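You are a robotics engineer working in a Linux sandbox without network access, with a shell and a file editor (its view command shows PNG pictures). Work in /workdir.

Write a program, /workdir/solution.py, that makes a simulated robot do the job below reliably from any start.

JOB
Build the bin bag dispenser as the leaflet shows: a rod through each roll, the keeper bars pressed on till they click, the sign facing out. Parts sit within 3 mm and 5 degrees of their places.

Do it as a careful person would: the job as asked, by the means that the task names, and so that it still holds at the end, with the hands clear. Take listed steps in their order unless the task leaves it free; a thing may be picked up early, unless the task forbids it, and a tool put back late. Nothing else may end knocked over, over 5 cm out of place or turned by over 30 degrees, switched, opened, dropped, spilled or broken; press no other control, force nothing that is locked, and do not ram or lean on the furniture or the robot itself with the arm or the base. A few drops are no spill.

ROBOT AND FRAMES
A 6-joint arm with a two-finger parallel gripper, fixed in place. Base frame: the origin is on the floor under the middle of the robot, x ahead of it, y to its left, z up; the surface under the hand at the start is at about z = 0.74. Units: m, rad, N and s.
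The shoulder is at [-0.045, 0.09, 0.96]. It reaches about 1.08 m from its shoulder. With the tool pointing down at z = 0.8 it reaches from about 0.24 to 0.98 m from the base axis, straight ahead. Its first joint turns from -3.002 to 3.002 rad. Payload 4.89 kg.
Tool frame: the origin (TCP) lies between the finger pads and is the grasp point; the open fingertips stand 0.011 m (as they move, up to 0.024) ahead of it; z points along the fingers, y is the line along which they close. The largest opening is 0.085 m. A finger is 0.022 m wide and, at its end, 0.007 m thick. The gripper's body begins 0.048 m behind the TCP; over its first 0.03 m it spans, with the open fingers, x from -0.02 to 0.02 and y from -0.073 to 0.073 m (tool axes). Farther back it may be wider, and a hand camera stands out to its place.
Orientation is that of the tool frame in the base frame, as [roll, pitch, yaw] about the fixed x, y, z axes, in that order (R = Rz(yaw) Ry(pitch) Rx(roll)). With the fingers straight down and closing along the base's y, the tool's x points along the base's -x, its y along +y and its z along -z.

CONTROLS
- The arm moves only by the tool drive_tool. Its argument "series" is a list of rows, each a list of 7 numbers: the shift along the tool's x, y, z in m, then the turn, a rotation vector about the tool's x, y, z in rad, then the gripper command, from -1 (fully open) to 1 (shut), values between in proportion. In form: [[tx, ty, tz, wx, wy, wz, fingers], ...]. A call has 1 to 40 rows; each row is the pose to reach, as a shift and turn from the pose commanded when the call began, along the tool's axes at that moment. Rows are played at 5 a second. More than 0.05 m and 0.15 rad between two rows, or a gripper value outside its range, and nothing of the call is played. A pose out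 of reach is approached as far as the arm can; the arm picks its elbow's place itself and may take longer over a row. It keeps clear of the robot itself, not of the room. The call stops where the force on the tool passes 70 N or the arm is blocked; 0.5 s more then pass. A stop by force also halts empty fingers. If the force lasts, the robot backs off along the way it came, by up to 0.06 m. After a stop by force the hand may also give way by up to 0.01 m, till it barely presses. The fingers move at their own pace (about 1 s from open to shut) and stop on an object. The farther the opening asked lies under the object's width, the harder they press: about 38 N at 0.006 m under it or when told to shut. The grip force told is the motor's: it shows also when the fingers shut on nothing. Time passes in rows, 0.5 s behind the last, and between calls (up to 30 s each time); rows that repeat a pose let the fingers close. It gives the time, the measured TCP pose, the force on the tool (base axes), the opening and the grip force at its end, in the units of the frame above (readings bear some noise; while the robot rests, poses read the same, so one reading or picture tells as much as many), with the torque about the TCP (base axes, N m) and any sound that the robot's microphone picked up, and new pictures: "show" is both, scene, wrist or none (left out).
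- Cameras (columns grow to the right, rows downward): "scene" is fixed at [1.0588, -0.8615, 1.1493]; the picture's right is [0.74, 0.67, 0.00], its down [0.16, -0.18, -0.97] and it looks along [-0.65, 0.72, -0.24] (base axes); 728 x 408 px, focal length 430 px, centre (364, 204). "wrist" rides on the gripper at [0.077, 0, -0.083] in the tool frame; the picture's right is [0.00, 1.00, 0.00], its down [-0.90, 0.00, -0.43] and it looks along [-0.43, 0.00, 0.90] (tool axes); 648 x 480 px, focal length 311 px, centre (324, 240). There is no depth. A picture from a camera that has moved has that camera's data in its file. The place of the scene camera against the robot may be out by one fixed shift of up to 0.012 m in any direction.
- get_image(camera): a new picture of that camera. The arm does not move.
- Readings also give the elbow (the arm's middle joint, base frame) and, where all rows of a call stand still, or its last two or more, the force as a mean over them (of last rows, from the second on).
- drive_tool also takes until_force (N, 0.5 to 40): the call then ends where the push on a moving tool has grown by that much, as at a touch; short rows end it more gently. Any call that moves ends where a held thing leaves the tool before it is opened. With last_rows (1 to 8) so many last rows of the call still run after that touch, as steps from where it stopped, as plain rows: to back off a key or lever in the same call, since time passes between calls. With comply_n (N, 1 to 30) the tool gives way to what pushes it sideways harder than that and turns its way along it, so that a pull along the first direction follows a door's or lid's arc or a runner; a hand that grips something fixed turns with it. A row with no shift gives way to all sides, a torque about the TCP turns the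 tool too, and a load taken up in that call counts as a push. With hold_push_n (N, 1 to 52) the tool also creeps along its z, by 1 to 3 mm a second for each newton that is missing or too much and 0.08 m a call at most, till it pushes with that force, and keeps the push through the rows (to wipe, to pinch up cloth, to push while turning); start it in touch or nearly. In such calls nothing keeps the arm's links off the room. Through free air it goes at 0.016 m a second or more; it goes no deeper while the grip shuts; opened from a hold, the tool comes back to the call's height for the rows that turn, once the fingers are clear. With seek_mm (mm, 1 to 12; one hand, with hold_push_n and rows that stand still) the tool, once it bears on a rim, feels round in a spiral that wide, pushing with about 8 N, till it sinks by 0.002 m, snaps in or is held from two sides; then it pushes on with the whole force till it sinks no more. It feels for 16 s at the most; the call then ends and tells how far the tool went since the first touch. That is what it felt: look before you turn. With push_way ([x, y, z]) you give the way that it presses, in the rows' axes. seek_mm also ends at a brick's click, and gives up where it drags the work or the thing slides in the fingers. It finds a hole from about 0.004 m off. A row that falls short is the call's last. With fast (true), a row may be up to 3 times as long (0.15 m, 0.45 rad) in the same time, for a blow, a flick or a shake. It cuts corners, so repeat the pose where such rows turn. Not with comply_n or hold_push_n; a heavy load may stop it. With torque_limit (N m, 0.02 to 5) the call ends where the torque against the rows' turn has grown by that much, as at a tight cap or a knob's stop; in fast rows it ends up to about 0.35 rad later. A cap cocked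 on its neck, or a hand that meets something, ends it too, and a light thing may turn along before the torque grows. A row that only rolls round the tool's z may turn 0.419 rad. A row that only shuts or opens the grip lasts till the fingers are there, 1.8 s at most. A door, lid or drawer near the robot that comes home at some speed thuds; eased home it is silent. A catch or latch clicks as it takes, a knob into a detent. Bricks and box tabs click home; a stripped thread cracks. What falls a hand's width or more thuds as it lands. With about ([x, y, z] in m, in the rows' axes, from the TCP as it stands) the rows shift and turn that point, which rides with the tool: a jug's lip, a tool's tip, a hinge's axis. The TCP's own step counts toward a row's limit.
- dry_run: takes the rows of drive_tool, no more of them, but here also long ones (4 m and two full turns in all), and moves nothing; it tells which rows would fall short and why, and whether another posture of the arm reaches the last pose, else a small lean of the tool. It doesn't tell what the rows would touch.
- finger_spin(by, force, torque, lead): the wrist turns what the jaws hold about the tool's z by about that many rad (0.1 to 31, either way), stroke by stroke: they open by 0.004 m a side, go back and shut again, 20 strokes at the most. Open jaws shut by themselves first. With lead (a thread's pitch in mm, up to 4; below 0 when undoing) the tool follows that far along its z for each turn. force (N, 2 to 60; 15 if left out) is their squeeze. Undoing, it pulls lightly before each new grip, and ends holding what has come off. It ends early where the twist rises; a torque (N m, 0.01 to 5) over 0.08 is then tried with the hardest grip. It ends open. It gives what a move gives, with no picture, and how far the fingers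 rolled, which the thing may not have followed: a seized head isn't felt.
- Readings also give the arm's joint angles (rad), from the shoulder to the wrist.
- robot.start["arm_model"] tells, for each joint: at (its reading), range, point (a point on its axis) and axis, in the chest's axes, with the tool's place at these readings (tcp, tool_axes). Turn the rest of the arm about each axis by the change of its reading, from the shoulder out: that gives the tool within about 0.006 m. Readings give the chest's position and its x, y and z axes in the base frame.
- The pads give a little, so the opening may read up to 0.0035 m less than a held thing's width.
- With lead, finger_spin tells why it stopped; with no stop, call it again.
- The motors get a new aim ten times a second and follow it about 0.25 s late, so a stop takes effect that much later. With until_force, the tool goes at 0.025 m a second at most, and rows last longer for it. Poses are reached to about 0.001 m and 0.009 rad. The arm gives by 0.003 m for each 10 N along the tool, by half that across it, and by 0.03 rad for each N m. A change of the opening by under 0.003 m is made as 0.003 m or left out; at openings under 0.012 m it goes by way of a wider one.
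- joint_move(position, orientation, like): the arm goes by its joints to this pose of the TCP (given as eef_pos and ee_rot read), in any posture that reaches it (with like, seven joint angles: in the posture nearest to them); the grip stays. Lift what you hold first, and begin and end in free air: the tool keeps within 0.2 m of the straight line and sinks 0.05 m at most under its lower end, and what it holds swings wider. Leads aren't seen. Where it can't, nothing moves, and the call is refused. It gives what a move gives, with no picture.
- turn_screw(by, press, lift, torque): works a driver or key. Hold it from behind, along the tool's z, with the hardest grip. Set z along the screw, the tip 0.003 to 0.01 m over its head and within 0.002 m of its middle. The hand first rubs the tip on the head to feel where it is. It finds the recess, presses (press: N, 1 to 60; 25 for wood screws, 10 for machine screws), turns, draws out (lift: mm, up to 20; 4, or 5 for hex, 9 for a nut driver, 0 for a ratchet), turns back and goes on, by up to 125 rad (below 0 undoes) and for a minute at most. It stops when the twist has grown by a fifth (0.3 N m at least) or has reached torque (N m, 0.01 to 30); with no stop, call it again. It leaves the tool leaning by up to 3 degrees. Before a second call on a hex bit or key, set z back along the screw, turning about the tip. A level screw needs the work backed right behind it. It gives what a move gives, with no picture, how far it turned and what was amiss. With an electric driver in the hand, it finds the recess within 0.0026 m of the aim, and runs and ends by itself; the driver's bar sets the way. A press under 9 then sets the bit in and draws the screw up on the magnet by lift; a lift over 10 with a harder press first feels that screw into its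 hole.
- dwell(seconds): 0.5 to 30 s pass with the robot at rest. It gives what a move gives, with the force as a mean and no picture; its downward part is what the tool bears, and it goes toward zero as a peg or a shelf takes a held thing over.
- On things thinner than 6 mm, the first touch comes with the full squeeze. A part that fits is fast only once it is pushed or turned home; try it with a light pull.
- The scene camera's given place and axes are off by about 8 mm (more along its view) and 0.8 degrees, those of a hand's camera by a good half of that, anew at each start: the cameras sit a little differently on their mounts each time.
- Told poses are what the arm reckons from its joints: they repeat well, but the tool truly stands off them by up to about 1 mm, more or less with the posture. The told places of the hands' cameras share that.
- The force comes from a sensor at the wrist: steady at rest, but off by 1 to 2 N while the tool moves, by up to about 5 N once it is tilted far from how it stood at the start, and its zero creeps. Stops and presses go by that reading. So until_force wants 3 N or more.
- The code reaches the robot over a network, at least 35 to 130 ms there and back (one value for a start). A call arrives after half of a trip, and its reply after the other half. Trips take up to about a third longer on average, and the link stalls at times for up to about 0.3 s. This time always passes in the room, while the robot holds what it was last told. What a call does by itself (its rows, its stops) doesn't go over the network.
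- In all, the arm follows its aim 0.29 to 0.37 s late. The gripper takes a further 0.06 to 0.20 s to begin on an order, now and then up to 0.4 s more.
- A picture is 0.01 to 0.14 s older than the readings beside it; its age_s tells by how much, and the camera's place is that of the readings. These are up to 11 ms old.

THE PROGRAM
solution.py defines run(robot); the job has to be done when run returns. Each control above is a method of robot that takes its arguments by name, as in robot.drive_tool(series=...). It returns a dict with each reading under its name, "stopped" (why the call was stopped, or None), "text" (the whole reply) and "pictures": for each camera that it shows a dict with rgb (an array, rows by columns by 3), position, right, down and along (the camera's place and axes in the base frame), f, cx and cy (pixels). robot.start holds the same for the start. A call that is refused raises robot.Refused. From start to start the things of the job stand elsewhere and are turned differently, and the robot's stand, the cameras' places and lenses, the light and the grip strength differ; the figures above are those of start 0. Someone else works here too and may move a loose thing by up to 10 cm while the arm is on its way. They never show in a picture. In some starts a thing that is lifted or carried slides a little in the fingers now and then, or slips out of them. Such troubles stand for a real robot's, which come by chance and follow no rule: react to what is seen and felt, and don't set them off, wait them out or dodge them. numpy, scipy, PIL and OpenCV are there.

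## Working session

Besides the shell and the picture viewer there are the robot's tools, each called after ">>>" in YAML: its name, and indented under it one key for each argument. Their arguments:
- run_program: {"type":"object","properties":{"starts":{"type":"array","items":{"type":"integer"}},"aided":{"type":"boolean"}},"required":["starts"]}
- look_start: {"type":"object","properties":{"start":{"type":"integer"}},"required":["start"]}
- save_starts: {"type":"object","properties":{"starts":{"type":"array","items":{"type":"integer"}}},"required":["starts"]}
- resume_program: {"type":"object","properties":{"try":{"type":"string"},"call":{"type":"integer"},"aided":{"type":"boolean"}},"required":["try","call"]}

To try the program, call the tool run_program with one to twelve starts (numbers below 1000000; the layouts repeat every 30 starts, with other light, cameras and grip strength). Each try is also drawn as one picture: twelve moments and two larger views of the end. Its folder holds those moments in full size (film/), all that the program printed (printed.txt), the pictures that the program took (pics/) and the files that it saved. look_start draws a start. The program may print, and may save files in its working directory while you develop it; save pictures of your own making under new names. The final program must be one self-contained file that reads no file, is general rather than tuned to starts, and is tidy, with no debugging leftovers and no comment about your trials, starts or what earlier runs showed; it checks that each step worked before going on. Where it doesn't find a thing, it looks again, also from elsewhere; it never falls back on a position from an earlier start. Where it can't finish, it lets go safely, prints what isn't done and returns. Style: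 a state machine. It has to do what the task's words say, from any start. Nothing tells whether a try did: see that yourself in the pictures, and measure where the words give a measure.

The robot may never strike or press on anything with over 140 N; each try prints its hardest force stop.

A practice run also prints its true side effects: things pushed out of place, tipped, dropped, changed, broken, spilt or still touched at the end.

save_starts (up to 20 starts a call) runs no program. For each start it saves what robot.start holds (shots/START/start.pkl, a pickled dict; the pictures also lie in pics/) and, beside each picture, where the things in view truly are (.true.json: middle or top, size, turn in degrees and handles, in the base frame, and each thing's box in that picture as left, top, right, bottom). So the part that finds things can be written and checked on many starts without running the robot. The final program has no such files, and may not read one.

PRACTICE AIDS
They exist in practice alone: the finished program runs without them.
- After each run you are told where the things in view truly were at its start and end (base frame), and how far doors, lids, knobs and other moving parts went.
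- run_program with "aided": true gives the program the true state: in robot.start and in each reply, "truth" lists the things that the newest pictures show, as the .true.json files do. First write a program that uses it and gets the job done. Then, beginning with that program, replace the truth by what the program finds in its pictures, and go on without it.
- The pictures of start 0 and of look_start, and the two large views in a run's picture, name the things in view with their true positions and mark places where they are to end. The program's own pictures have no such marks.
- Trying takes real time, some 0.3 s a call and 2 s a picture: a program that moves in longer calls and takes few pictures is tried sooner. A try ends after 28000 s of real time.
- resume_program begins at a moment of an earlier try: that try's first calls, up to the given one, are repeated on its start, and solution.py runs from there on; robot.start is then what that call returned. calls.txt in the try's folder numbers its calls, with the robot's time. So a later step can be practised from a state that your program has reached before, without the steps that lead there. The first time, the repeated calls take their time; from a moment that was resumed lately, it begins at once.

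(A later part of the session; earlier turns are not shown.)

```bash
        here = self.arm.pose
        self.arm.move(raised(here, 0.03), 0.012, rest=0)
        self.arm.move(self.above(here, HOVER), rest=0)
        self.pilot.track()


# ---------------------------------------------------------------- the job

FAN, WIDE_FAN = (5, 30, 55, 80), (-70, -45, -20, 5, 30, 55, 80, 105, 130)
FAN_MIDDLE, FAN_REACH = (0.42, 0.45), 0.62


class State(Enum):
    SURVEY = "find the parts"
    PLATE = "stand a side plate in its channel"
    LAY = "lay a roll in the rack"
    THREAD = "thread a rod into the roll"
    CENTRE = "push the rod through the roll"
    HANG = "hang the roll in its notches"
    KEEPER = "press a keeper bar on"
    SIGN = "stand the sign in its slot"
    INSPECT = "check the dispenser"
    RECOVER = "let go and look again"
    END = "end"


class Job(Worker):
    """The state machine. Each state does one step, checks it, and returns the state that follows."""

    ATTEMPTS = 5

    def __init__(self, robot):
        super().__init__(robot)
        self.done = set()
        self.surveyed = False

    def run(self):
        handlers = {State.SURVEY: self.survey, State.PLATE: self.fit_plate, State.LAY: self.lay_roll,
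                    State.THREAD: self.thread_rod, State.CENTRE: self.centre_rod, State.HANG: self.hang_roll,
                    State.KEEPER: self.press_keeper, State.SIGN: self.fit_sign, State.INSPECT: self.inspect,
                    State.RECOVER: self.recover}
        visits, state = Counter(), State.SURVEY
        while state is not State.END:
            step = state, len(self.done)
            visits[step] += 1
            if visits[step] > self.ATTEMPTS * (3 if state is State.RECOVER else 1):
                break
            try:
                state = handlers[state]()
            except (Setback, self.arm.robot.Refused) as setback:
                print(f"Setback while trying to {state.value}: {setback}")
                state = State.RECOVER
        self.finish()

    def next_state(self):
        """The leaflet's first step that is not done."""
        bench = self.bench
        if not self.surveyed:
            return State.SURVEY
        if self.first_open(bench.plates):
            return State.PLATE
        if roll := self.first_open(bench.rolls):
            rod = self.rod_in(roll)
            if rod is None:
                return State.THREAD if roll.carrier is bench.rack else State.LAY
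            return State.HANG if abs(rod.local.p[1]) < 0.004 else State.CENTRE
        if self.first_open(bench.keepers):
            return State.KEEPER
        return State.INSPECT if bench.sign in self.done else State.SIGN

    def first_open(self, parts):
        return next((part for part in parts if part not in self.done), None)

    def rod_in(self, roll):
        return next((rod for rod in self.bench.rods if rod.carrier is roll), None)

    # ------------------------------------------------------------ survey

    def survey(self):
        bench, pilot = self.bench, self.pilot
        for azimuths, middle, reach in ((FAN, FAN_MIDDLE, FAN_REACH), (WIDE_FAN, (0.15, 0.0), 1.0)):
            shots = self.scan(azimuths)
            pilot.camera.learn_grey([picture for picture, _ in shots])
            views = self.views(shots)
            if bench.find(views, bench.base, middle, reach, slack=3.0):
                shots += self.calibrate(views)
                views = self.views(shots)
                for thing in bench.parts:
                    if thing.lost:
                        bench.find(views, thing, middle, reach)
                bench.calibrate(views, NARROW)
            if not any(thing.lost for thing in bench.parts if thing is not bench.leaflet):
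                self.surveyed = True
                return self.next_state()
        raise Setback("not seen: " + ", ".join(thing.name for thing in bench.parts if thing.lost))

    def calibrate(self, views):
        """Finds how the camera sits on its mount from pictures of the base from several sides."""
        bench, pilot, shots = self.bench, self.pilot, []
        centre = bench.base.centre
        for swing, distance, lean in ((1.5, 0.40, 0.0), (0.0, 0.38, 0.25), (-1.5, 0.40, -0.25), (-2.5, 0.42, -0.1)):
            pose = pilot.aimed_at(centre, distance, heading_of(centre) + swing, lean)
            pose = pose.at_height(max(pose.p[2], TABLE_Z + 0.3))
            pilot.travel(pilot.kinematics.drawn_in(pose))
            shots.append((self.arm.picture(), self.arm.opening))
        close = self.views(shots)
        bench.calibrate(views, WIDE)
        bench.calibrate(views + close, (14, 11) + WIDE)
        if not all(bench.borne_out([view], bench.base) for view in close):
            pilot.camera.error = Pose()
            raise Setback("the pictures of the base do not agree")
        pilot.camera.mask_margin = 3
        return shots

    # ------------------------------------------------------------ side plates, keeper bars and the sign

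    def edge_grips(self, part, aside, depth):
        """Grips from above on a flat part, `aside` from its middle so that the camera is over its end."""
        top = part.pose @ Pose((0, 0, part.shape.hi[2]))
        return [(3 * abs(lean), Grip(straddle(top, -way * aside, depth - 0.008 * abs(lean), part.width, way, lean),
                                     part.width + 0.016))
                for way, lean in product(BOTH_WAYS, (0, 0.15, -0.15, 0.3, -0.3))]

    def insert(self, part, holder, places, grips, entry, force):
        """Takes a flat part and pushes it down into or onto its holder, which it enters by `entry`."""
        arm, opening = self.arm, part.width + 0.01
        grip = self.choose_grip(part, grips, lambda in_hand: self.choose_place(in_hand, places(), opening, [part])[0])
        self.take(part, grip)
        heights = (entry + 0.1, entry + 0.012)
        for nudge in (0, 0, 0.0015, -0.0015):
            goal = self.bring(holder, places, opening, heights)
            goal = goal.moved(nudge * part.pose.R[:, 1])
            arm.settle(raised(goal, entry + 0.004))
            arm.feel(raised(goal, -0.004 - 0.0003 * force), force)
            if arm.pose.p[2] - goal.p[2] < min(0.005, entry / 2):
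                self.let_go(holder, opening, goal @ part.local)
                return
            arm.move(raised(goal, entry + 0.012), 0.008)
            heights = heights[-1:]
        raise Setback(f"the {part.name} does not go home")

    def misfit(self, part, holder, places, views):
        """By how much the corners of a part are seen to be off the nearest of its places: sideways, lengthwise, up."""
        bench = self.bench
        bench.confirm(views, bench.base)
        fit(views, bench.scene, [Freedom(part, LOOSE)], WIDE)
        if not bench.borne_out(views, part):
            raise Setback(f"the {part.name} is not seen in its place")
        ends = vec(0, 1, 0) * [[part.shape.lo[1]], [part.shape.hi[1]]]
        return min((np.abs(place.inv() @ part.pose @ ends - ends).max(0) for _, place in places), key=np.linalg.norm)

    def fit_plate(self):
        bench, plate = self.bench, self.first_open(self.bench.plates)
        taken = [np.sign(p.local.p[0]) for p in bench.plates if p in self.done]

        def places():
            return [(0, turned_round(bench.base.pose @ flat(side * CHANNEL_X, 0, FLOOR), way))
                    for side, way in product(BOTH_WAYS, BOTH_WAYS) if side not in taken]

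        self.locate(plate)
        self.insert(plate, bench.base, places, self.edge_grips(plate, 0.036, 0.022), CHANNEL_TOP - FLOOR, 14)
        off = self.misfit(plate, bench.base, places(), [self.locate(bench.base, self.pilot.heading)])
        if off.max() > 0.0025:
            raise Setback("the side plate is not down in its channel")
        self.seat(plate, places())
        return self.next_state()

    def seat(self, part, places):
        """Notes a part as done, in the nearest of its places."""
        part.pose = min((place for _, place in places), key=lambda place: sum(distances(place, part.pose)))
        self.done.add(part)

    def press_keeper(self):
        bench, keeper = self.bench, self.first_open(self.bench.keepers)
        plate = next(p for p in bench.plates if not any(k.carrier is p for k in bench.keepers if k in self.done))

        def places():
            top = plate.pose @ (0, 0, PLATE_H - KEEPER_SKIRT)
            return [(0, turned_round(Pose(top, upright(plate.pose).R), way)) for way in BOTH_WAYS]

        self.locate(plate, bench.base.pose.yaw + math.pi / 2)
        self.locate(keeper)
        heard = len(self.arm.sounds)
        self.insert(keeper, plate, places, self.edge_grips(keeper, 0.036, 0.0115), KEEPER_SKIRT, 30)
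        if not any("snap" in sound or "click" in sound for sound in self.arm.sounds[heard:]):
            raise Setback("the keeper bar did not click")
        self.seat(keeper, places())
        return self.next_state()

    def fit_sign(self):
        bench, sign = self.bench, self.bench.sign

        def places():
            return [(0, bench.base.pose @ flat(0, SIGN_SLOT_Y, FLOOR, math.pi / 2))]

        self.locate(sign, sign.pose.yaw)
        self.insert(sign, bench.base, places, self.edge_grips(sign, 0.0, 0.010), SIGN_SLOT_TOP - FLOOR, 12)
        self.seat(sign, places())
        return self.next_state()

    # ------------------------------------------------------------ rolls and rods

    def roll_grips(self, roll, opening, depth):
        """Slanting grips near the top of a standing roll, or grips from above on a lying one."""
        if abs(roll.pose.R[2, 1]) < 0.7:
            return [(3 * abs(lean), Grip(straddle(upright(roll.pose), 0, depth, roll.width, way, lean), opening))
                    for way, lean in product(BOTH_WAYS, (0, 0.2, -0.2, 0.4, -0.4))]
        frame = Pose(roll.centre, STANDING.R)
        return [(3 * abs(lean - 0.72) + 0.3 * (way < 0) + 40 * (0.032 - below),
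                 Grip(straddle(frame, below - ROLL_HALF, 0.014, roll.width, way, way * lean, tilt), opening))
                for way, lean, below, tilt in product(BOTH_WAYS, (0.6, 0.72, 0.85, 1.0), (0.032, 0.022),
                                                      np.radians(np.arange(0, 360, 10)))]

    @staticmethod
    def towards_hand(in_hand):
        """A round part's pose in the hand, turned about its own axis so that its z axis is on the hand's side."""
        return upright(in_hand, -UP)

    def lay_roll(self):
        bench, arm, roll = self.bench, self.arm, self.first_open(self.bench.rolls)

        def places():
            return [(2 * abs(tilt) + 30 * abs(shift),
                     turned_round(tilted(bench.rack.pose @ Pose((-RACK_PITCH / 2, shift, CRADLE_Z)), tilt), way))
                    for way, tilt, shift in product(BOTH_WAYS, (0, 0.25, -0.25, 0.5, -0.5), (0, 0.02, -0.02))]

        @lru_cache(None)
        def onward(key):
            in_hand = Pose(key[:3], np.reshape(key[3:], (3, 3)))
            return self.choose_place(in_hand, places(), 0.062, [roll])[0]

        def key_of(in_hand):
            pose = self.towards_hand(in_hand)
            return tuple(np.r_[pose.p, pose.R.ravel()].round(3) + 0.0)

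        self.locate(roll, distance=0.4)
        self.take(roll, self.choose_grip(roll, self.roll_grips(roll, 0.07, 0.012), lambda p: onward(key_of(p))))
        roll.local = self.towards_hand(roll.local)
        goal = self.bring(bench.rack, places, 0.062, (0.14,))
        self.pilot.travel(self.above(goal, 0.035))
        arm.feel(raised(goal, -0.006), 4.5)
        self.pilot.track()
        lying = bench.rack.pose.inv() @ roll.pose
        self.let_go(bench.rack, 0.062, bench.rack.pose @ flat(-RACK_PITCH / 2, lying.p[1], CRADLE_Z))
        self.locate(roll)
        return self.next_state()

    def choose_stroke(self, roll, in_hand, ignore):
        """The side and tilt from which the held rod goes best into the roll.

        Returns the trouble and a frame in the roll's mouth whose y axis points into the bore.
        """
        def trouble(mouth):
            poses = [mouth @ Pose((0, depth - ROD_HALF, 0)) @ in_hand.inv() for depth in (-0.012, 0.06, 0.11, 0.135)]
            return self.pilot.trouble(poses + [raised(poses[0], 0.03), raised(poses[-1], 0.03)], 0.02, ignore)

        return cheapest([(1.5 * abs(tilt), tilted(turned_round(upright(roll.pose), way), tilt) @ Pose((0, -ROLL_HALF, 0)))
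                         for way, tilt in product(BOTH_WAYS, np.radians(np.arange(-50, 51, 10)))], trouble)

    def thread_rod(self):
        bench, arm, roll = self.bench, self.arm, self.first_open(self.bench.rolls)
        rods = [rod for rod in bench.rods if rod.carrier not in bench.rolls]
        self.locate(bench.root(rods[0]))
        leans = [(self.choose_stroke(roll, straddle(Pose(), -0.036, 0.008, 2 * ROD_R, 1, lean).inv(), [roll])[0]
                  + 5 * (0.52 - lean), lean) for lean in (0.52, 0.44)]
        lean = min(leans)[1]

        def grips(rod):
            return [(2 * abs(tilt) + 250 * (0.01 - depth),
                     Grip(straddle(upright(rod.pose), -way * 0.036, depth, rod.width, way, lean, tilt), 0.022))
                    for way, depth, tilt in product(BOTH_WAYS, (0.01, 0.008, 0.006), (0, 0.12, -0.12, 0.35, -0.35, 0.6, -0.6))]

        def trouble(choice):
            rod, grip = choice
            return self.pilot.trouble([grip.pose, raised(grip.pose, 0.03), raised(grip.pose, HOVER)], grip.opening, [rod])

        _, choice = cheapest([(cost, (rod, grip)) for rod in rods for cost, grip in grips(rod)], trouble)
        if choice is None:
            raise Setback("there is no room to take a rod")
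        rod = choice[0]
        self.take(*choice)
        rod.local = self.towards_hand(turned_round(rod.local, -rod.local.R[0, 1]))

        self.locate(roll)
        _, mouth = self.choose_stroke(roll, rod.local, [roll, rod])
        if mouth is None:
            raise Setback("there is no room to thread the rod")
        on_roll = roll.pose.inv() @ mouth

        def inside(depth):
            return roll.pose @ on_roll @ Pose((0, depth - ROD_HALF, 0)) @ rod.local.inv()

        self.pilot.travel(inside(-0.02))
        for depth in (-0.012, -0.008):
            arm.settle(inside(depth))
            view = self.pilot.look()
            self.measure_load(view)
            fit([view], bench.scene, [bench.freedom(rod), Freedom(roll, (0.002, 0, 0.002, 0, 0, 0), upright(roll.pose))])
        arm.settle(inside(-0.005))
        arm.feel(inside(0.03), 6)
        before = roll.centre
        fit([self.pilot.look()], bench.scene, [Freedom(roll, (0, 0.02, 0, 0, 0, 0))], WIDE)
        if np.linalg.norm(roll.centre - before) > 0.012:
            raise Setback("the rod missed the bore")
        roll.pose = Pose(before, roll.pose.R)
        arm.feel(inside(0.135), 8)
        self.pilot.track()
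        depth = (roll.pose.inv() @ rod.centre)[1]
        self.let_go(roll, 0.022, upright(roll.pose) @ Pose((0, depth, -ROLL_SAG)))
        return self.next_state()

    def centre_rod(self):
        bench, arm, roll = self.bench, self.arm, self.first_open(self.bench.rolls)
        rod = self.rod_in(roll)
        self.locate(rod)
        offset = rod.local.p[1]
        tail = upright(turned_round(Pose(rod.centre, roll.pose.R), -offset))

        def onward(in_hand):
            end = Pose(rod.centre - offset * roll.pose.R[:, 1], rod.pose.R) @ in_hand.inv()
            return self.pilot.trouble([end, raised(end, 0.03)], 0.022, [rod])

        grips = [(2 * abs(tilt) + 2 * abs(lean) + (way < 0),
                  Grip(straddle(tail, 0.014 - ROD_HALF, 0.008, rod.width, way, lean, tilt), 0.026))
                 for way, lean, tilt in product(BOTH_WAYS, (0, 0.25, -0.25), (0, 0.3, -0.3, 0.6, -0.6))]
        self.take(rod, self.choose_grip(rod, grips, onward), lift=0)
        offset = (roll.pose.inv() @ rod.centre)[1]
        arm.move(arm.pose.moved(UP * 0.0025), rest=0)
        arm.feel(arm.pose.moved(-offset * roll.pose.R[:, 1]), 8)
        self.pilot.track()
        self.let_go(roll, 0.022, upright(roll.pose) @ Pose((0, (roll.pose.inv() @ rod.centre)[1], -ROLL_SAG)))
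        self.locate(rod)
        return self.next_state()

    def hang_roll(self):
        bench, arm, roll = self.bench, self.arm, self.first_open(self.bench.rolls)
        rod, notch = self.rod_in(roll), NOTCH_PITCH * (1 - bench.rolls.index(roll))

        def places():
            return [(0, turned_round(bench.base.pose @ flat(0, notch, ROD_Z, math.pi / 2), way)) for way in BOTH_WAYS]

        def onward(in_hand):
            return self.choose_place(self.towards_hand(in_hand), places(), 0.058, [roll, rod])[0]

        roll.pose, rod.pose = upright(roll.pose), rod.pose
        self.take(roll, self.choose_grip(roll, self.roll_grips(roll, 0.062, 0.009), onward))
        clear = FLOOR + PLATE_H + ROD_R + ROLL_SAG - ROD_Z
        goal = self.bring(bench.base, places, 0.058, (clear + 0.1, clear + 0.04))
        rod_centred = goal.moved(-rod.local.p[1] * (goal @ roll.local).R[:, 1])
        arm.settle(raised(rod_centred, clear + 0.005))
        if not arm.feel(raised(rod_centred, -0.0005), 5):
            raise Setback("the rod does not go into its notches")
        arm.settle(raised(goal, -0.0005))
        arm.feel(raised(goal, -ROLL_SAG), 4)
        place = goal @ roll.local
        self.let_go(bench.base, 0.058, place.moved(-UP * ROLL_SAG))
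        rod.pose = place
        self.locate(rod, self.pilot.heading)
        if max(abs((place.inv() @ part.centre)[1]) for part in (roll, rod)) < 0.002:
            self.done.add(roll)
        return self.next_state()

    # ------------------------------------------------------------ checking, recovering and ending

    def inspect(self):
        self.locate(self.bench.base)
        return State.END

    def recover(self):
        return State.END

    def finish(self):
        print("done:", [part.name for part in self.done])


def run(robot):
    Job(robot).run()
E
python - <<'E'
p='/workdir/src/b_shapes.py'; s=open(p).read()
s=s.replace("RACK_FLOOR, RACK_PITCH, RIB_TOP, RIB_OUT = 0.006, 0.045, 0.020, 0.0094\n","RACK_FLOOR, RACK_PITCH, RIB_TOP = 0.006, 0.045, 0.020\nCRADLE_Z = 0.0418        # height of the axis of a roll that lies between two ribs of the rack\n")
open(p,'w').write(s)
p='/workdir/src/e_bench.py'; s=open(p).read()
s=s.replace('''    def borne_out(self''','''    def confirm_as_one(self, views, thing):
        """The same for a thing on the table and all on it, taken as one piece."""
        before = thing.local
        fit(views, self.scene, [self.freedom(thing)], WIDE)
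        if evidence(views, self.scene, thing).sides > 0.5:
            return True
        thing.local = before
        return False

    def borne_out(self''')
open(p,'w').write(s)
E
cat > dev/spy.py <<'E'


# ================================================================ development spy (not part of the program)
import pickle, sys, time, traceback
_NAMES={'base':'dispenser base','leaflet':'dispenser leaflet','sign':'colour sign','blue roll':'blue bag roll','green roll':'green bag roll','black roll':'black bag roll'}
class Spy:
    def __init__(s,robot):
        s.r=robot; s.start=robot.start; s.Refused=robot.Refused; s.n=0; s.rec=[]; s.out=open('log.txt','w'); s.truth=robot.start.get('truth') or []; s.t=0; s.pics=0; s.models=[]
        s.keep('start',{},robot.start)
    def keep(s,name,kw,l):
        m={k:v for k,v in l.items() if k not in('pictures','text')}
        if l.get('pictures'):
            m['pictures']={c:dict(p,rgb=cv2.imencode('.png',np.asarray(p['rgb']))[1]) for c,p in l['pictures'].items() if c=='wrist'}; s.truth=l.get('truth') or []; s.pics+=1
        s.rec.append((name,kw,m))
    def say(s,*a): print(*a,file=s.out); s.out.flush()
    def __getattr__(s,name):
        def call(**kw):
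            l=getattr(s.r,name)(**kw); s.n+=1; s.keep(name,kw,l); s.t=l.get('t',s.t)
            if name=='drive_tool':
                odd=[k[:12]+':'+str(v)[:70] for k,v in l.items() if k.startswith(('out of','heard'))]+(['STOP '+l['stopped'][:60]] if l['stopped'] else [])
                s.say(f"    .{s.n} t={l['t']} {len(kw['series'])}r {kw.get('until_force','')} {l['eef_pos']} F{l['ft_force']} o={l['opening']}",*odd)
            return l
        return call
    def error(s,part):
        ts=[t for t in s.truth if t['name']==_NAMES.get(part.name,part.name)]
        if not ts: return ''
        c=part.pose@(0,0.0965,0.1325) if part.name=='leaflet' else part.centre
        t=min(ts,key=lambda t:np.linalg.norm(c-t['centre']))
        return 'err %s tilt %s'%((part.pose.R.T@(c-t['centre'])*1000).round(1).tolist(),t['tilt'])
_run=run
def run(robot):
    spy=Spy(robot); job=[]
    def snap(tag):
        b=job[0].bench; cam=job[0].pilot.camera
        spy.models.append((spy.n,tag,[(p.pose.p,p.pose.R,p.known) for p in b.parts],(cam.error.p,cam.error.R,cam.grey,cam.mask_margin)))
    def wrap_(cls,name,show):
        f=getattr(cls,name)
        def g(self,*a,**k):
            r=f(self,*a,**k); show(self,r,*a,**k); return r
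        setattr(cls,name,g)
    def ev(b,views,p): return '%d/%d/%d'%tuple(100*np.array(evidence(views,b.scene,p)))
    def on_borne(b,r,views,p): spy.say(f'  seen#{spy.n}',p.name,bool(r),ev(b,views,p),spy.error(p)); snap('seen '+p.name)
    def on_one(b,r,views,p): spy.say(f'  one#{spy.n}',p.name,bool(r),ev(b,views,p),spy.error(p)); snap('one '+p.name)
    def on_find(b,r,views,p,*a,**k): spy.say(f'  find#{spy.n}',p.name,r,ev(b,views,p) if r else '',p.centre.round(3)); snap('find '+p.name)
    def on_cal(b,r,views,*a): c=views[0].camera.error; spy.say('  cal',(c.p*1000).round(1),(rotvec_of(c.R)*1000).round(1),b.table.pose.p[2].round(4)); snap('cal')
    wrap_(Bench,'borne_out',on_borne); wrap_(Bench,'confirm_as_one',on_one); wrap_(Bench,'find',on_find); wrap_(Bench,'calibrate',on_cal)
    wrap_(Bench,'gone',lambda b,r,v: r and spy.say('  gone',[p.name for p in r]))
    wrap_(Job,'next_state',lambda j,r: spy.say('==',r.name,spy.n,'t',spy.t,'cpu %.0f'%time.process_time()))
    wrap_(Job,'misfit',lambda j,r,*a: spy.say('  misfit',(r*1000).round(1)))
    init=Job.__init__
    def init2(self,r): job.append(self); init(self,r)
    Job.__init__=init2
    si=Setback.__init__
    def si2(self,*a): spy.say('!!',*a); snap('setback'); si(self,*a)
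    Setback.__init__=si2
    try: _run(spy)
    except BaseException:
        spy.say(traceback.format_exc()); print(traceback.format_exc()[-600:])
    finally:
        pickle.dump((spy.rec,spy.models),open('rec.pkl','wb'))
E
cat > dev/build.sh <<'E'
#!/bin/bash
cd /workdir; cat src/*.py > solution.py; [ "$1" = clean ] || cat dev/spy.py >> solution.py; python -m py_compile solution.py && python -m pyflakes solution.py 2>/dev/null; wc -l solution.py
E
chmod +x dev/build.sh; dev/build.sh; python -V
```

```text
1658 solution.py
Python 3.13.15
```

```bash
cd /workdir; wc -l src/*.py dev/spy.py; cat src/a_geom.py src/b_shapes.py
```

```text
   94 src/a_geom.py
  239 src/b_shapes.py
  297 src/c_vision.py
  156 src/d_arm.py
  118 src/e_bench.py
  140 src/f_pilot.py
  554 src/g_job.py
   60 dev/spy.py
 1658 total
import math
from collections import Counter, namedtuple
from enum import Enum
from functools import lru_cache
from itertools import product

import cv2
import numpy as np
from scipy.ndimage import distance_transform_edt
from scipy.spatial.transform import Rotation

UP = np.array([0.0, 0.0, 1.0])
EYE = np.eye(3)
rad = math.radians


# ---------------------------------------------------------------- geometry

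def vec(*values):
    return np.array(values, float)


def unit(v):
    return np.asarray(v, float) / np.linalg.norm(v)


def level(heading):
    return vec(math.cos(heading), math.sin(heading), 0.0)


def heading_of(v):
    return math.atan2(v[1], v[0])


def wrap(angle):
    return (angle + math.pi) % (2 * math.pi) - math.pi


def turn(rotvec):
    return cv2.Rodrigues(np.asarray(rotvec, float))[0]


def rotvec_of(R):
    return Rotation.from_matrix(R).as_rotvec()


class Pose:
    """A rigid transform; `a @ b` chains two of them or maps points."""

    def __init__(self, p=(0, 0, 0), R=EYE):
        self.p, self.R = np.array(p, float), np.array(R, float)

    def __matmul__(self, other):
        if isinstance(other, Pose):
            return Pose(self.p + self.R @ other.p, self.R @ other.R)
        return np.asarray(other, float) @ self.R.T + self.p

    def inv(self):
        return Pose(-self.R.T @ self.p, self.R.T)

    def moved(self, shift):
        return Pose(self.p + shift, self.R)

    def at_height(self, z):
        return Pose((self.p[0], self.p[1], z), self.R)

    @property
    def yaw(self):
        return heading_of(self.R[:, 0])


def flat(x, y, z, yaw=0.0):
    return Pose((x, y, z), turn(UP * yaw))


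def upright(pose, up=UP):
    """The pose turned about its y axis till its z axis is as near to `up` as can be."""
    y = pose.R[:, 1]
    x = unit(np.cross(y, up))
    return Pose(pose.p, np.column_stack([x, y, np.cross(x, y)]))


def hand_axes(heading, lean=0.0):
    """Tool axes with the fingers down, leaning towards `heading`, the camera behind them."""
    ahead = level(heading)
    z = ahead * math.sin(lean) - UP * math.cos(lean)
    x = -ahead * math.cos(lean) - UP * math.sin(lean)
    return np.column_stack([x, np.cross(z, x), z])


def tips_ahead(opening):
    """How far the fingertips stand ahead of the TCP at this opening."""
    return math.sqrt(0.0575 ** 2 - (opening / 2 - 0.0057) ** 2) - 0.033


# ---------------------------------------------------------------- what the parts look like

NOTHING, PALE, SLATE, WOOD, ORANGE, STEEL, WHITE, BLUE, GREEN, BLACK, BORE, BOARD, PRINT = range(13)

# Typical colour of each paint, with the table's grey at 1.
COLOURS = np.array([[1.0, 1.0, 1.0], [1.0, 1.0, 1.0], [0.42, 0.48, 0.55], [0.80, 0.55, 0.28],
                    [1.30, 0.62, 0.28], [1.05, 1.05, 1.05], [1.35, 1.35, 1.30], [0.20, 0.50, 1.00],
                    [0.32, 0.78, 0.30], [0.16, 0.16, 0.17], [0.15, 0.09, 0.05], [1.45, 1.45, 1.42],
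                    [1.0, 1.0, 1.0]])

TABLE_Z = 0.74
FLOOR = 0.008            # thickness of the base
CHANNEL_X = 0.095        # the side plates stand this far from the base's middle
CHANNEL_TOP = 0.024
SIGN_SLOT_Y = -0.124
SIGN_SLOT_TOP = 0.018
PLATE_H = 0.066
NOTCH_PITCH = 0.072
NOTCH_FLOOR = 0.042
SIGN_H = 0.036
KEEPER_H = 0.0165
KEEPER_SKIRT = 0.008     # how far a keeper bar sinks over its plate
ROD_R, ROD_HALF = 0.006, 0.118
ROLL_R, ROLL_HALF, BORE_R = 0.0256, 0.082, 0.0095
RACK_FLOOR, RACK_PITCH, RIB_TOP = 0.006, 0.045, 0.020
CRADLE_Z = 0.0418        # height of the axis of a roll that lies between two ribs of the rack
REST_PITCH, REST_ROD_Z = 0.040, 0.020
ROD_Z = FLOOR + NOTCH_FLOOR + ROD_R
ROLL_SAG = BORE_R - ROD_R


class Solid:
    """A convex outline (anticlockwise, in the two axes after `axis`) drawn out along `axis`."""

    def __init__(self, outline, axis, lo, hi, paint):
        def lift(q, w):
            return np.roll(np.column_stack([np.full(len(q), float(w)), q]), axis, axis=1)

        outline = np.array(outline, float)
        side = np.roll(outline, -1, axis=0) - outline
        side /= np.linalg.norm(side, axis=1, keepdims=True)
        normals = lift(side[:, ::-1] * (1, -1), 0)
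        low, high, along = lift(outline, lo), lift(outline, hi), EYE[axis]
        self.paint = paint
        self.corners = np.vstack([low, high])
        self.normals = np.vstack([normals, along, -along])
        self.offsets = np.r_[(normals * low).sum(1), hi, -lo]
        self.edges = []
        for i, normal in enumerate(normals):
            j = (i + 1) % len(normals)
            self.edges += [(low[i], low[j], normal, -along), (high[i], high[j], normal, along),
                           (low[i], high[i], normals[i - 1], normal)]

    def entry(self, origin, rays):
        """Distance along each ray at which it enters; infinite where it misses."""
        rate = rays @ self.normals.T
        rate[np.abs(rate) < 1e-12] = 1e-12
        t = (self.offsets - origin @ self.normals.T) / rate
        enter = np.where(rate < 0, t, -np.inf).max(1)
        leave = np.where(rate > 0, t, np.inf).min(1)
        return np.where((enter < leave) & (enter > 0), enter, np.inf)

    def gap(self, points):
        return (points @ self.normals.T - self.offsets).max(1)


def box(x, y, z, paint):
    (x0, x1), (y0, y1) = sorted(x), sorted(y)
    return Solid([(x0, y0), (x1, y0), (x1, y1), (x0, y1)], 2, *z, paint)


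def barrel(radius, lo, hi, paint, sides, axis=1):
    angles = 2 * np.pi * (np.arange(sides) + 0.5) / sides
    return Solid(radius * np.column_stack([np.cos(angles), np.sin(angles)]), axis, lo, hi, paint)


def span(half, middle=0.0):
    return middle - half, middle + half


class Shape:
    """Solids, with sample points along their edges. Long parts lie along their y axis."""

    def __init__(self, solids):
        self.solids = solids
        self.corners = np.vstack([s.corners for s in solids])
        self.lo, self.hi = self.corners.min(0), self.corners.max(0)
        self.middle = (self.lo + self.hi) / 2
        self.radius = np.linalg.norm(self.corners - self.middle, axis=1).max()
        rows = []
        for solid in solids:
            for a, b, face1, face2 in solid.edges:
                length = np.linalg.norm(b - a)
                if length < 0.0017:
                    continue
                count = 1 if length < 0.0035 else max(3, int(length / (0.003 if length < 0.04 else 0.006)))
                trim = min(0.0012 / length, 0.3)
                for s in trim + (1 - 2 * trim) * (np.arange(count) + 0.5) / count:
                    rows.append(np.r_[a + s * (b - a), (b - a) / length, face1, face2, solid.paint])
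        rows = np.array(rows)
        self.points, self.tangents, self.face1, self.face2 = (rows[:, i:i + 3] for i in (0, 3, 6, 9))
        self.paints = rows[:, 12].astype(int)
        self.probes = np.vstack([self.corners, self.points, [s.corners.mean(0) for s in solids]])

    def gap(self, points, limit):
        """How near the points come to this shape, as far as that is under `limit`."""
        points = points[((points > self.lo - limit) & (points < self.hi + limit)).all(1)]
        return min(limit, *(s.gap(points).min() for s in self.solids)) if len(points) else limit


def base_shape():
    solids = [box(span(0.112), span(0.124, -0.010), (0, FLOOR), PALE),
              box(span(0.0795), span(0.0063, SIGN_SLOT_Y), (FLOOR, SIGN_SLOT_TOP), SLATE)]
    solids += [box(span(0.0083, x), span(0.1094), (FLOOR, CHANNEL_TOP), SLATE) for x in span(CHANNEL_X)]
    return Shape(solids)


def plate_shape():
    half, foot, bevel, notch = 0.105, 0.002, 0.003, 0.0065
    body = [(foot - half, 0), (half - foot, 0), (half, foot), (half, NOTCH_FLOOR), (-half, NOTCH_FLOOR), (-half, foot)]
    cuts = [-half] + [y + s * notch for y in (-NOTCH_PITCH, 0, NOTCH_PITCH) for s in (-1, 1)] + [half]
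    teeth = [[(a, NOTCH_FLOOR), (b, NOTCH_FLOOR), (b, PLATE_H - bevel), (b - bevel, PLATE_H),
              (a + bevel, PLATE_H), (a, PLATE_H - bevel)] for a, b in zip(cuts[::2], cuts[1::2])]
    return Shape([Solid(outline, 0, *span(0.003), SLATE) for outline in [body] + teeth])


def sign_shape():
    """The print is on the side towards -x."""
    return Shape([box(span(0.002), span(0.075), (0, SIGN_H), WHITE),
                  box((-0.00205, -0.002), span(0.0725), (0.002, SIGN_H - 0.002), PRINT)])


def rack_shape():
    solids = [box(span(0.063), span(0.085), (0, RACK_FLOOR), WOOD)]
    for x, slot in ((-RACK_PITCH, 0.0034), (0.0, 0.0034), (RACK_PITCH, 0.0024)):
        solids += [box((x + s * slot, x + s * (slot + 0.006)), span(0.06), (RACK_FLOOR, RIB_TOP), WOOD)
                   for s in (-1, 1)]
    return Shape(solids)


def rest_shape():
    solids = [box((0.05 * s, 0.06 * s), span(0.06), (0, 0.006), WOOD) for s in (-1, 1)]
    for y in span(0.066):
        solids.append(box(span(0.06), span(0.006, y), (0, REST_ROD_Z - ROD_R), WOOD))
        solids += [box((a * s, b * s), span(0.006, y), (REST_ROD_Z - ROD_R, 0.022), WOOD)
                   for a, b in ((0.007, 0.033), (0.047, 0.06)) for s in (-1, 1)]
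    return Shape(solids)


def roll_shape(paint):
    return Shape([barrel(ROLL_R, *span(ROLL_HALF), paint, 28),
                  barrel(0.0124, *span(ROLL_HALF + 1e-4), WOOD, 20),
                  barrel(BORE_R, *span(ROLL_HALF + 2e-4), BORE, 20)])


def rod_shape():
    return Shape([barrel(ROD_R, *span(ROD_HALF - 0.0035), STEEL, 16), barrel(0.0042, *span(ROD_HALF), STEEL, 12)])


def keeper_shape():
    return Shape([box(span(0.008), span(0.1095), (0, KEEPER_H), ORANGE)])


def leaflet_shape():
    """A board on a stand; its lower edge runs along x, and it leans back along y."""
    return Shape([Solid([(0, 0.002), (0.003, 0), (0.155, 0.263), (0.152, 0.265)], 0, *span(0.21), BOARD),
                  Solid([(0.01, 0), (0.15, 0), (0.15, 0.245)], 0, *span(0.15), PRINT)])


@lru_cache(None)
def hand_shape(millimetres):
    """Fingers, links, body and camera in the tool frame, at an opening of so many millimetres."""
    tip, inner = tips_ahead(millimetres / 1000), millimetres / 2000
    finger = [(inner, tip), (inner, tip - 0.057), (inner + 0.031, tip - 0.057), (inner + 0.031, tip - 0.047),
              (inner + 0.008, tip)]
    links = [(0.008, -0.095), (0.07, -0.095), (max(0.058, inner + 0.031), -0.065), (inner + 0.031, tip - 0.047),
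             (inner + 0.004, tip - 0.04), (0.007, -0.075)]
    solids = []
    for outline, half in ((finger, 0.0115), (links, 0.02)):
        solids.append(Solid(outline, 0, *span(half), PRINT))
        solids.append(Solid([(-y, z) for y, z in reversed(outline)], 0, *span(half), PRINT))
    solids.append(box(span(0.02), span(0.03), (-0.078, -0.05), PRINT))
    solids.append(barrel(0.042, -0.24, -0.078, PRINT, 12, axis=2))
    solids.append(box((0.04, 0.102), span(0.022), (-0.122, -0.082), PRINT))
    return Shape(solids)


class Part:
    """A thing whose pose is kept relative to the thing that carries it."""

    def __init__(self, name, shape, carrier=None, local=Pose(), width=0.0):
        self.name, self.shape, self.width = name, shape, width
        self.carrier, self.local = carrier, local
        self.lost = False

    @property
    def pose(self):
        return self.local if self.carrier is None else self.carrier.pose @ self.local

    @pose.setter
    def pose(self, pose):
        self.local = pose if self.carrier is None else self.carrier.pose.inv() @ pose

    @property
    def centre(self):
        return self.pose @ self.shape.middle

    @property
    def known(self):
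        return not self.lost and (self.carrier is None or self.carrier.known)

    def put_on(self, carrier, pose=None):
        self.carrier, self.pose = carrier, pose or self.pose

    def goes_with(self, other):
        return self is other or (self.carrier is not None and self.carrier.goes_with(other))

    def gap(self, other, limit):
        """How near two parts come, as far as that is under `limit`."""
        there = other.pose.inv() @ self.pose
        if np.linalg.norm(there @ self.shape.middle - other.shape.middle) > self.shape.radius + other.shape.radius + limit:
            return limit
        return min(other.shape.gap(there @ self.shape.probes, limit), self.shape.gap(there.inv() @ other.shape.probes, limit))


def cast(parts, origin, rays):
    """Distance to, and paint of, what each ray meets first."""
    depth, paint = np.full(len(rays), np.inf), np.full(len(rays), NOTHING)
    origin = np.broadcast_to(origin, rays.shape)
    for part in parts:
        pose = part.pose
        start, way = pose.inv() @ origin, rays @ pose.R
        near = np.flatnonzero(np.linalg.norm(np.cross(part.shape.middle - start, way), axis=1) < part.shape.radius)
        for solid in part.shape.solids if len(near) else ():
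            t = solid.entry(start[near], way[near])
            first = t < depth[near]
            depth[near[first]], paint[near[first]] = t[first], solid.paint
    return depth, paint
```

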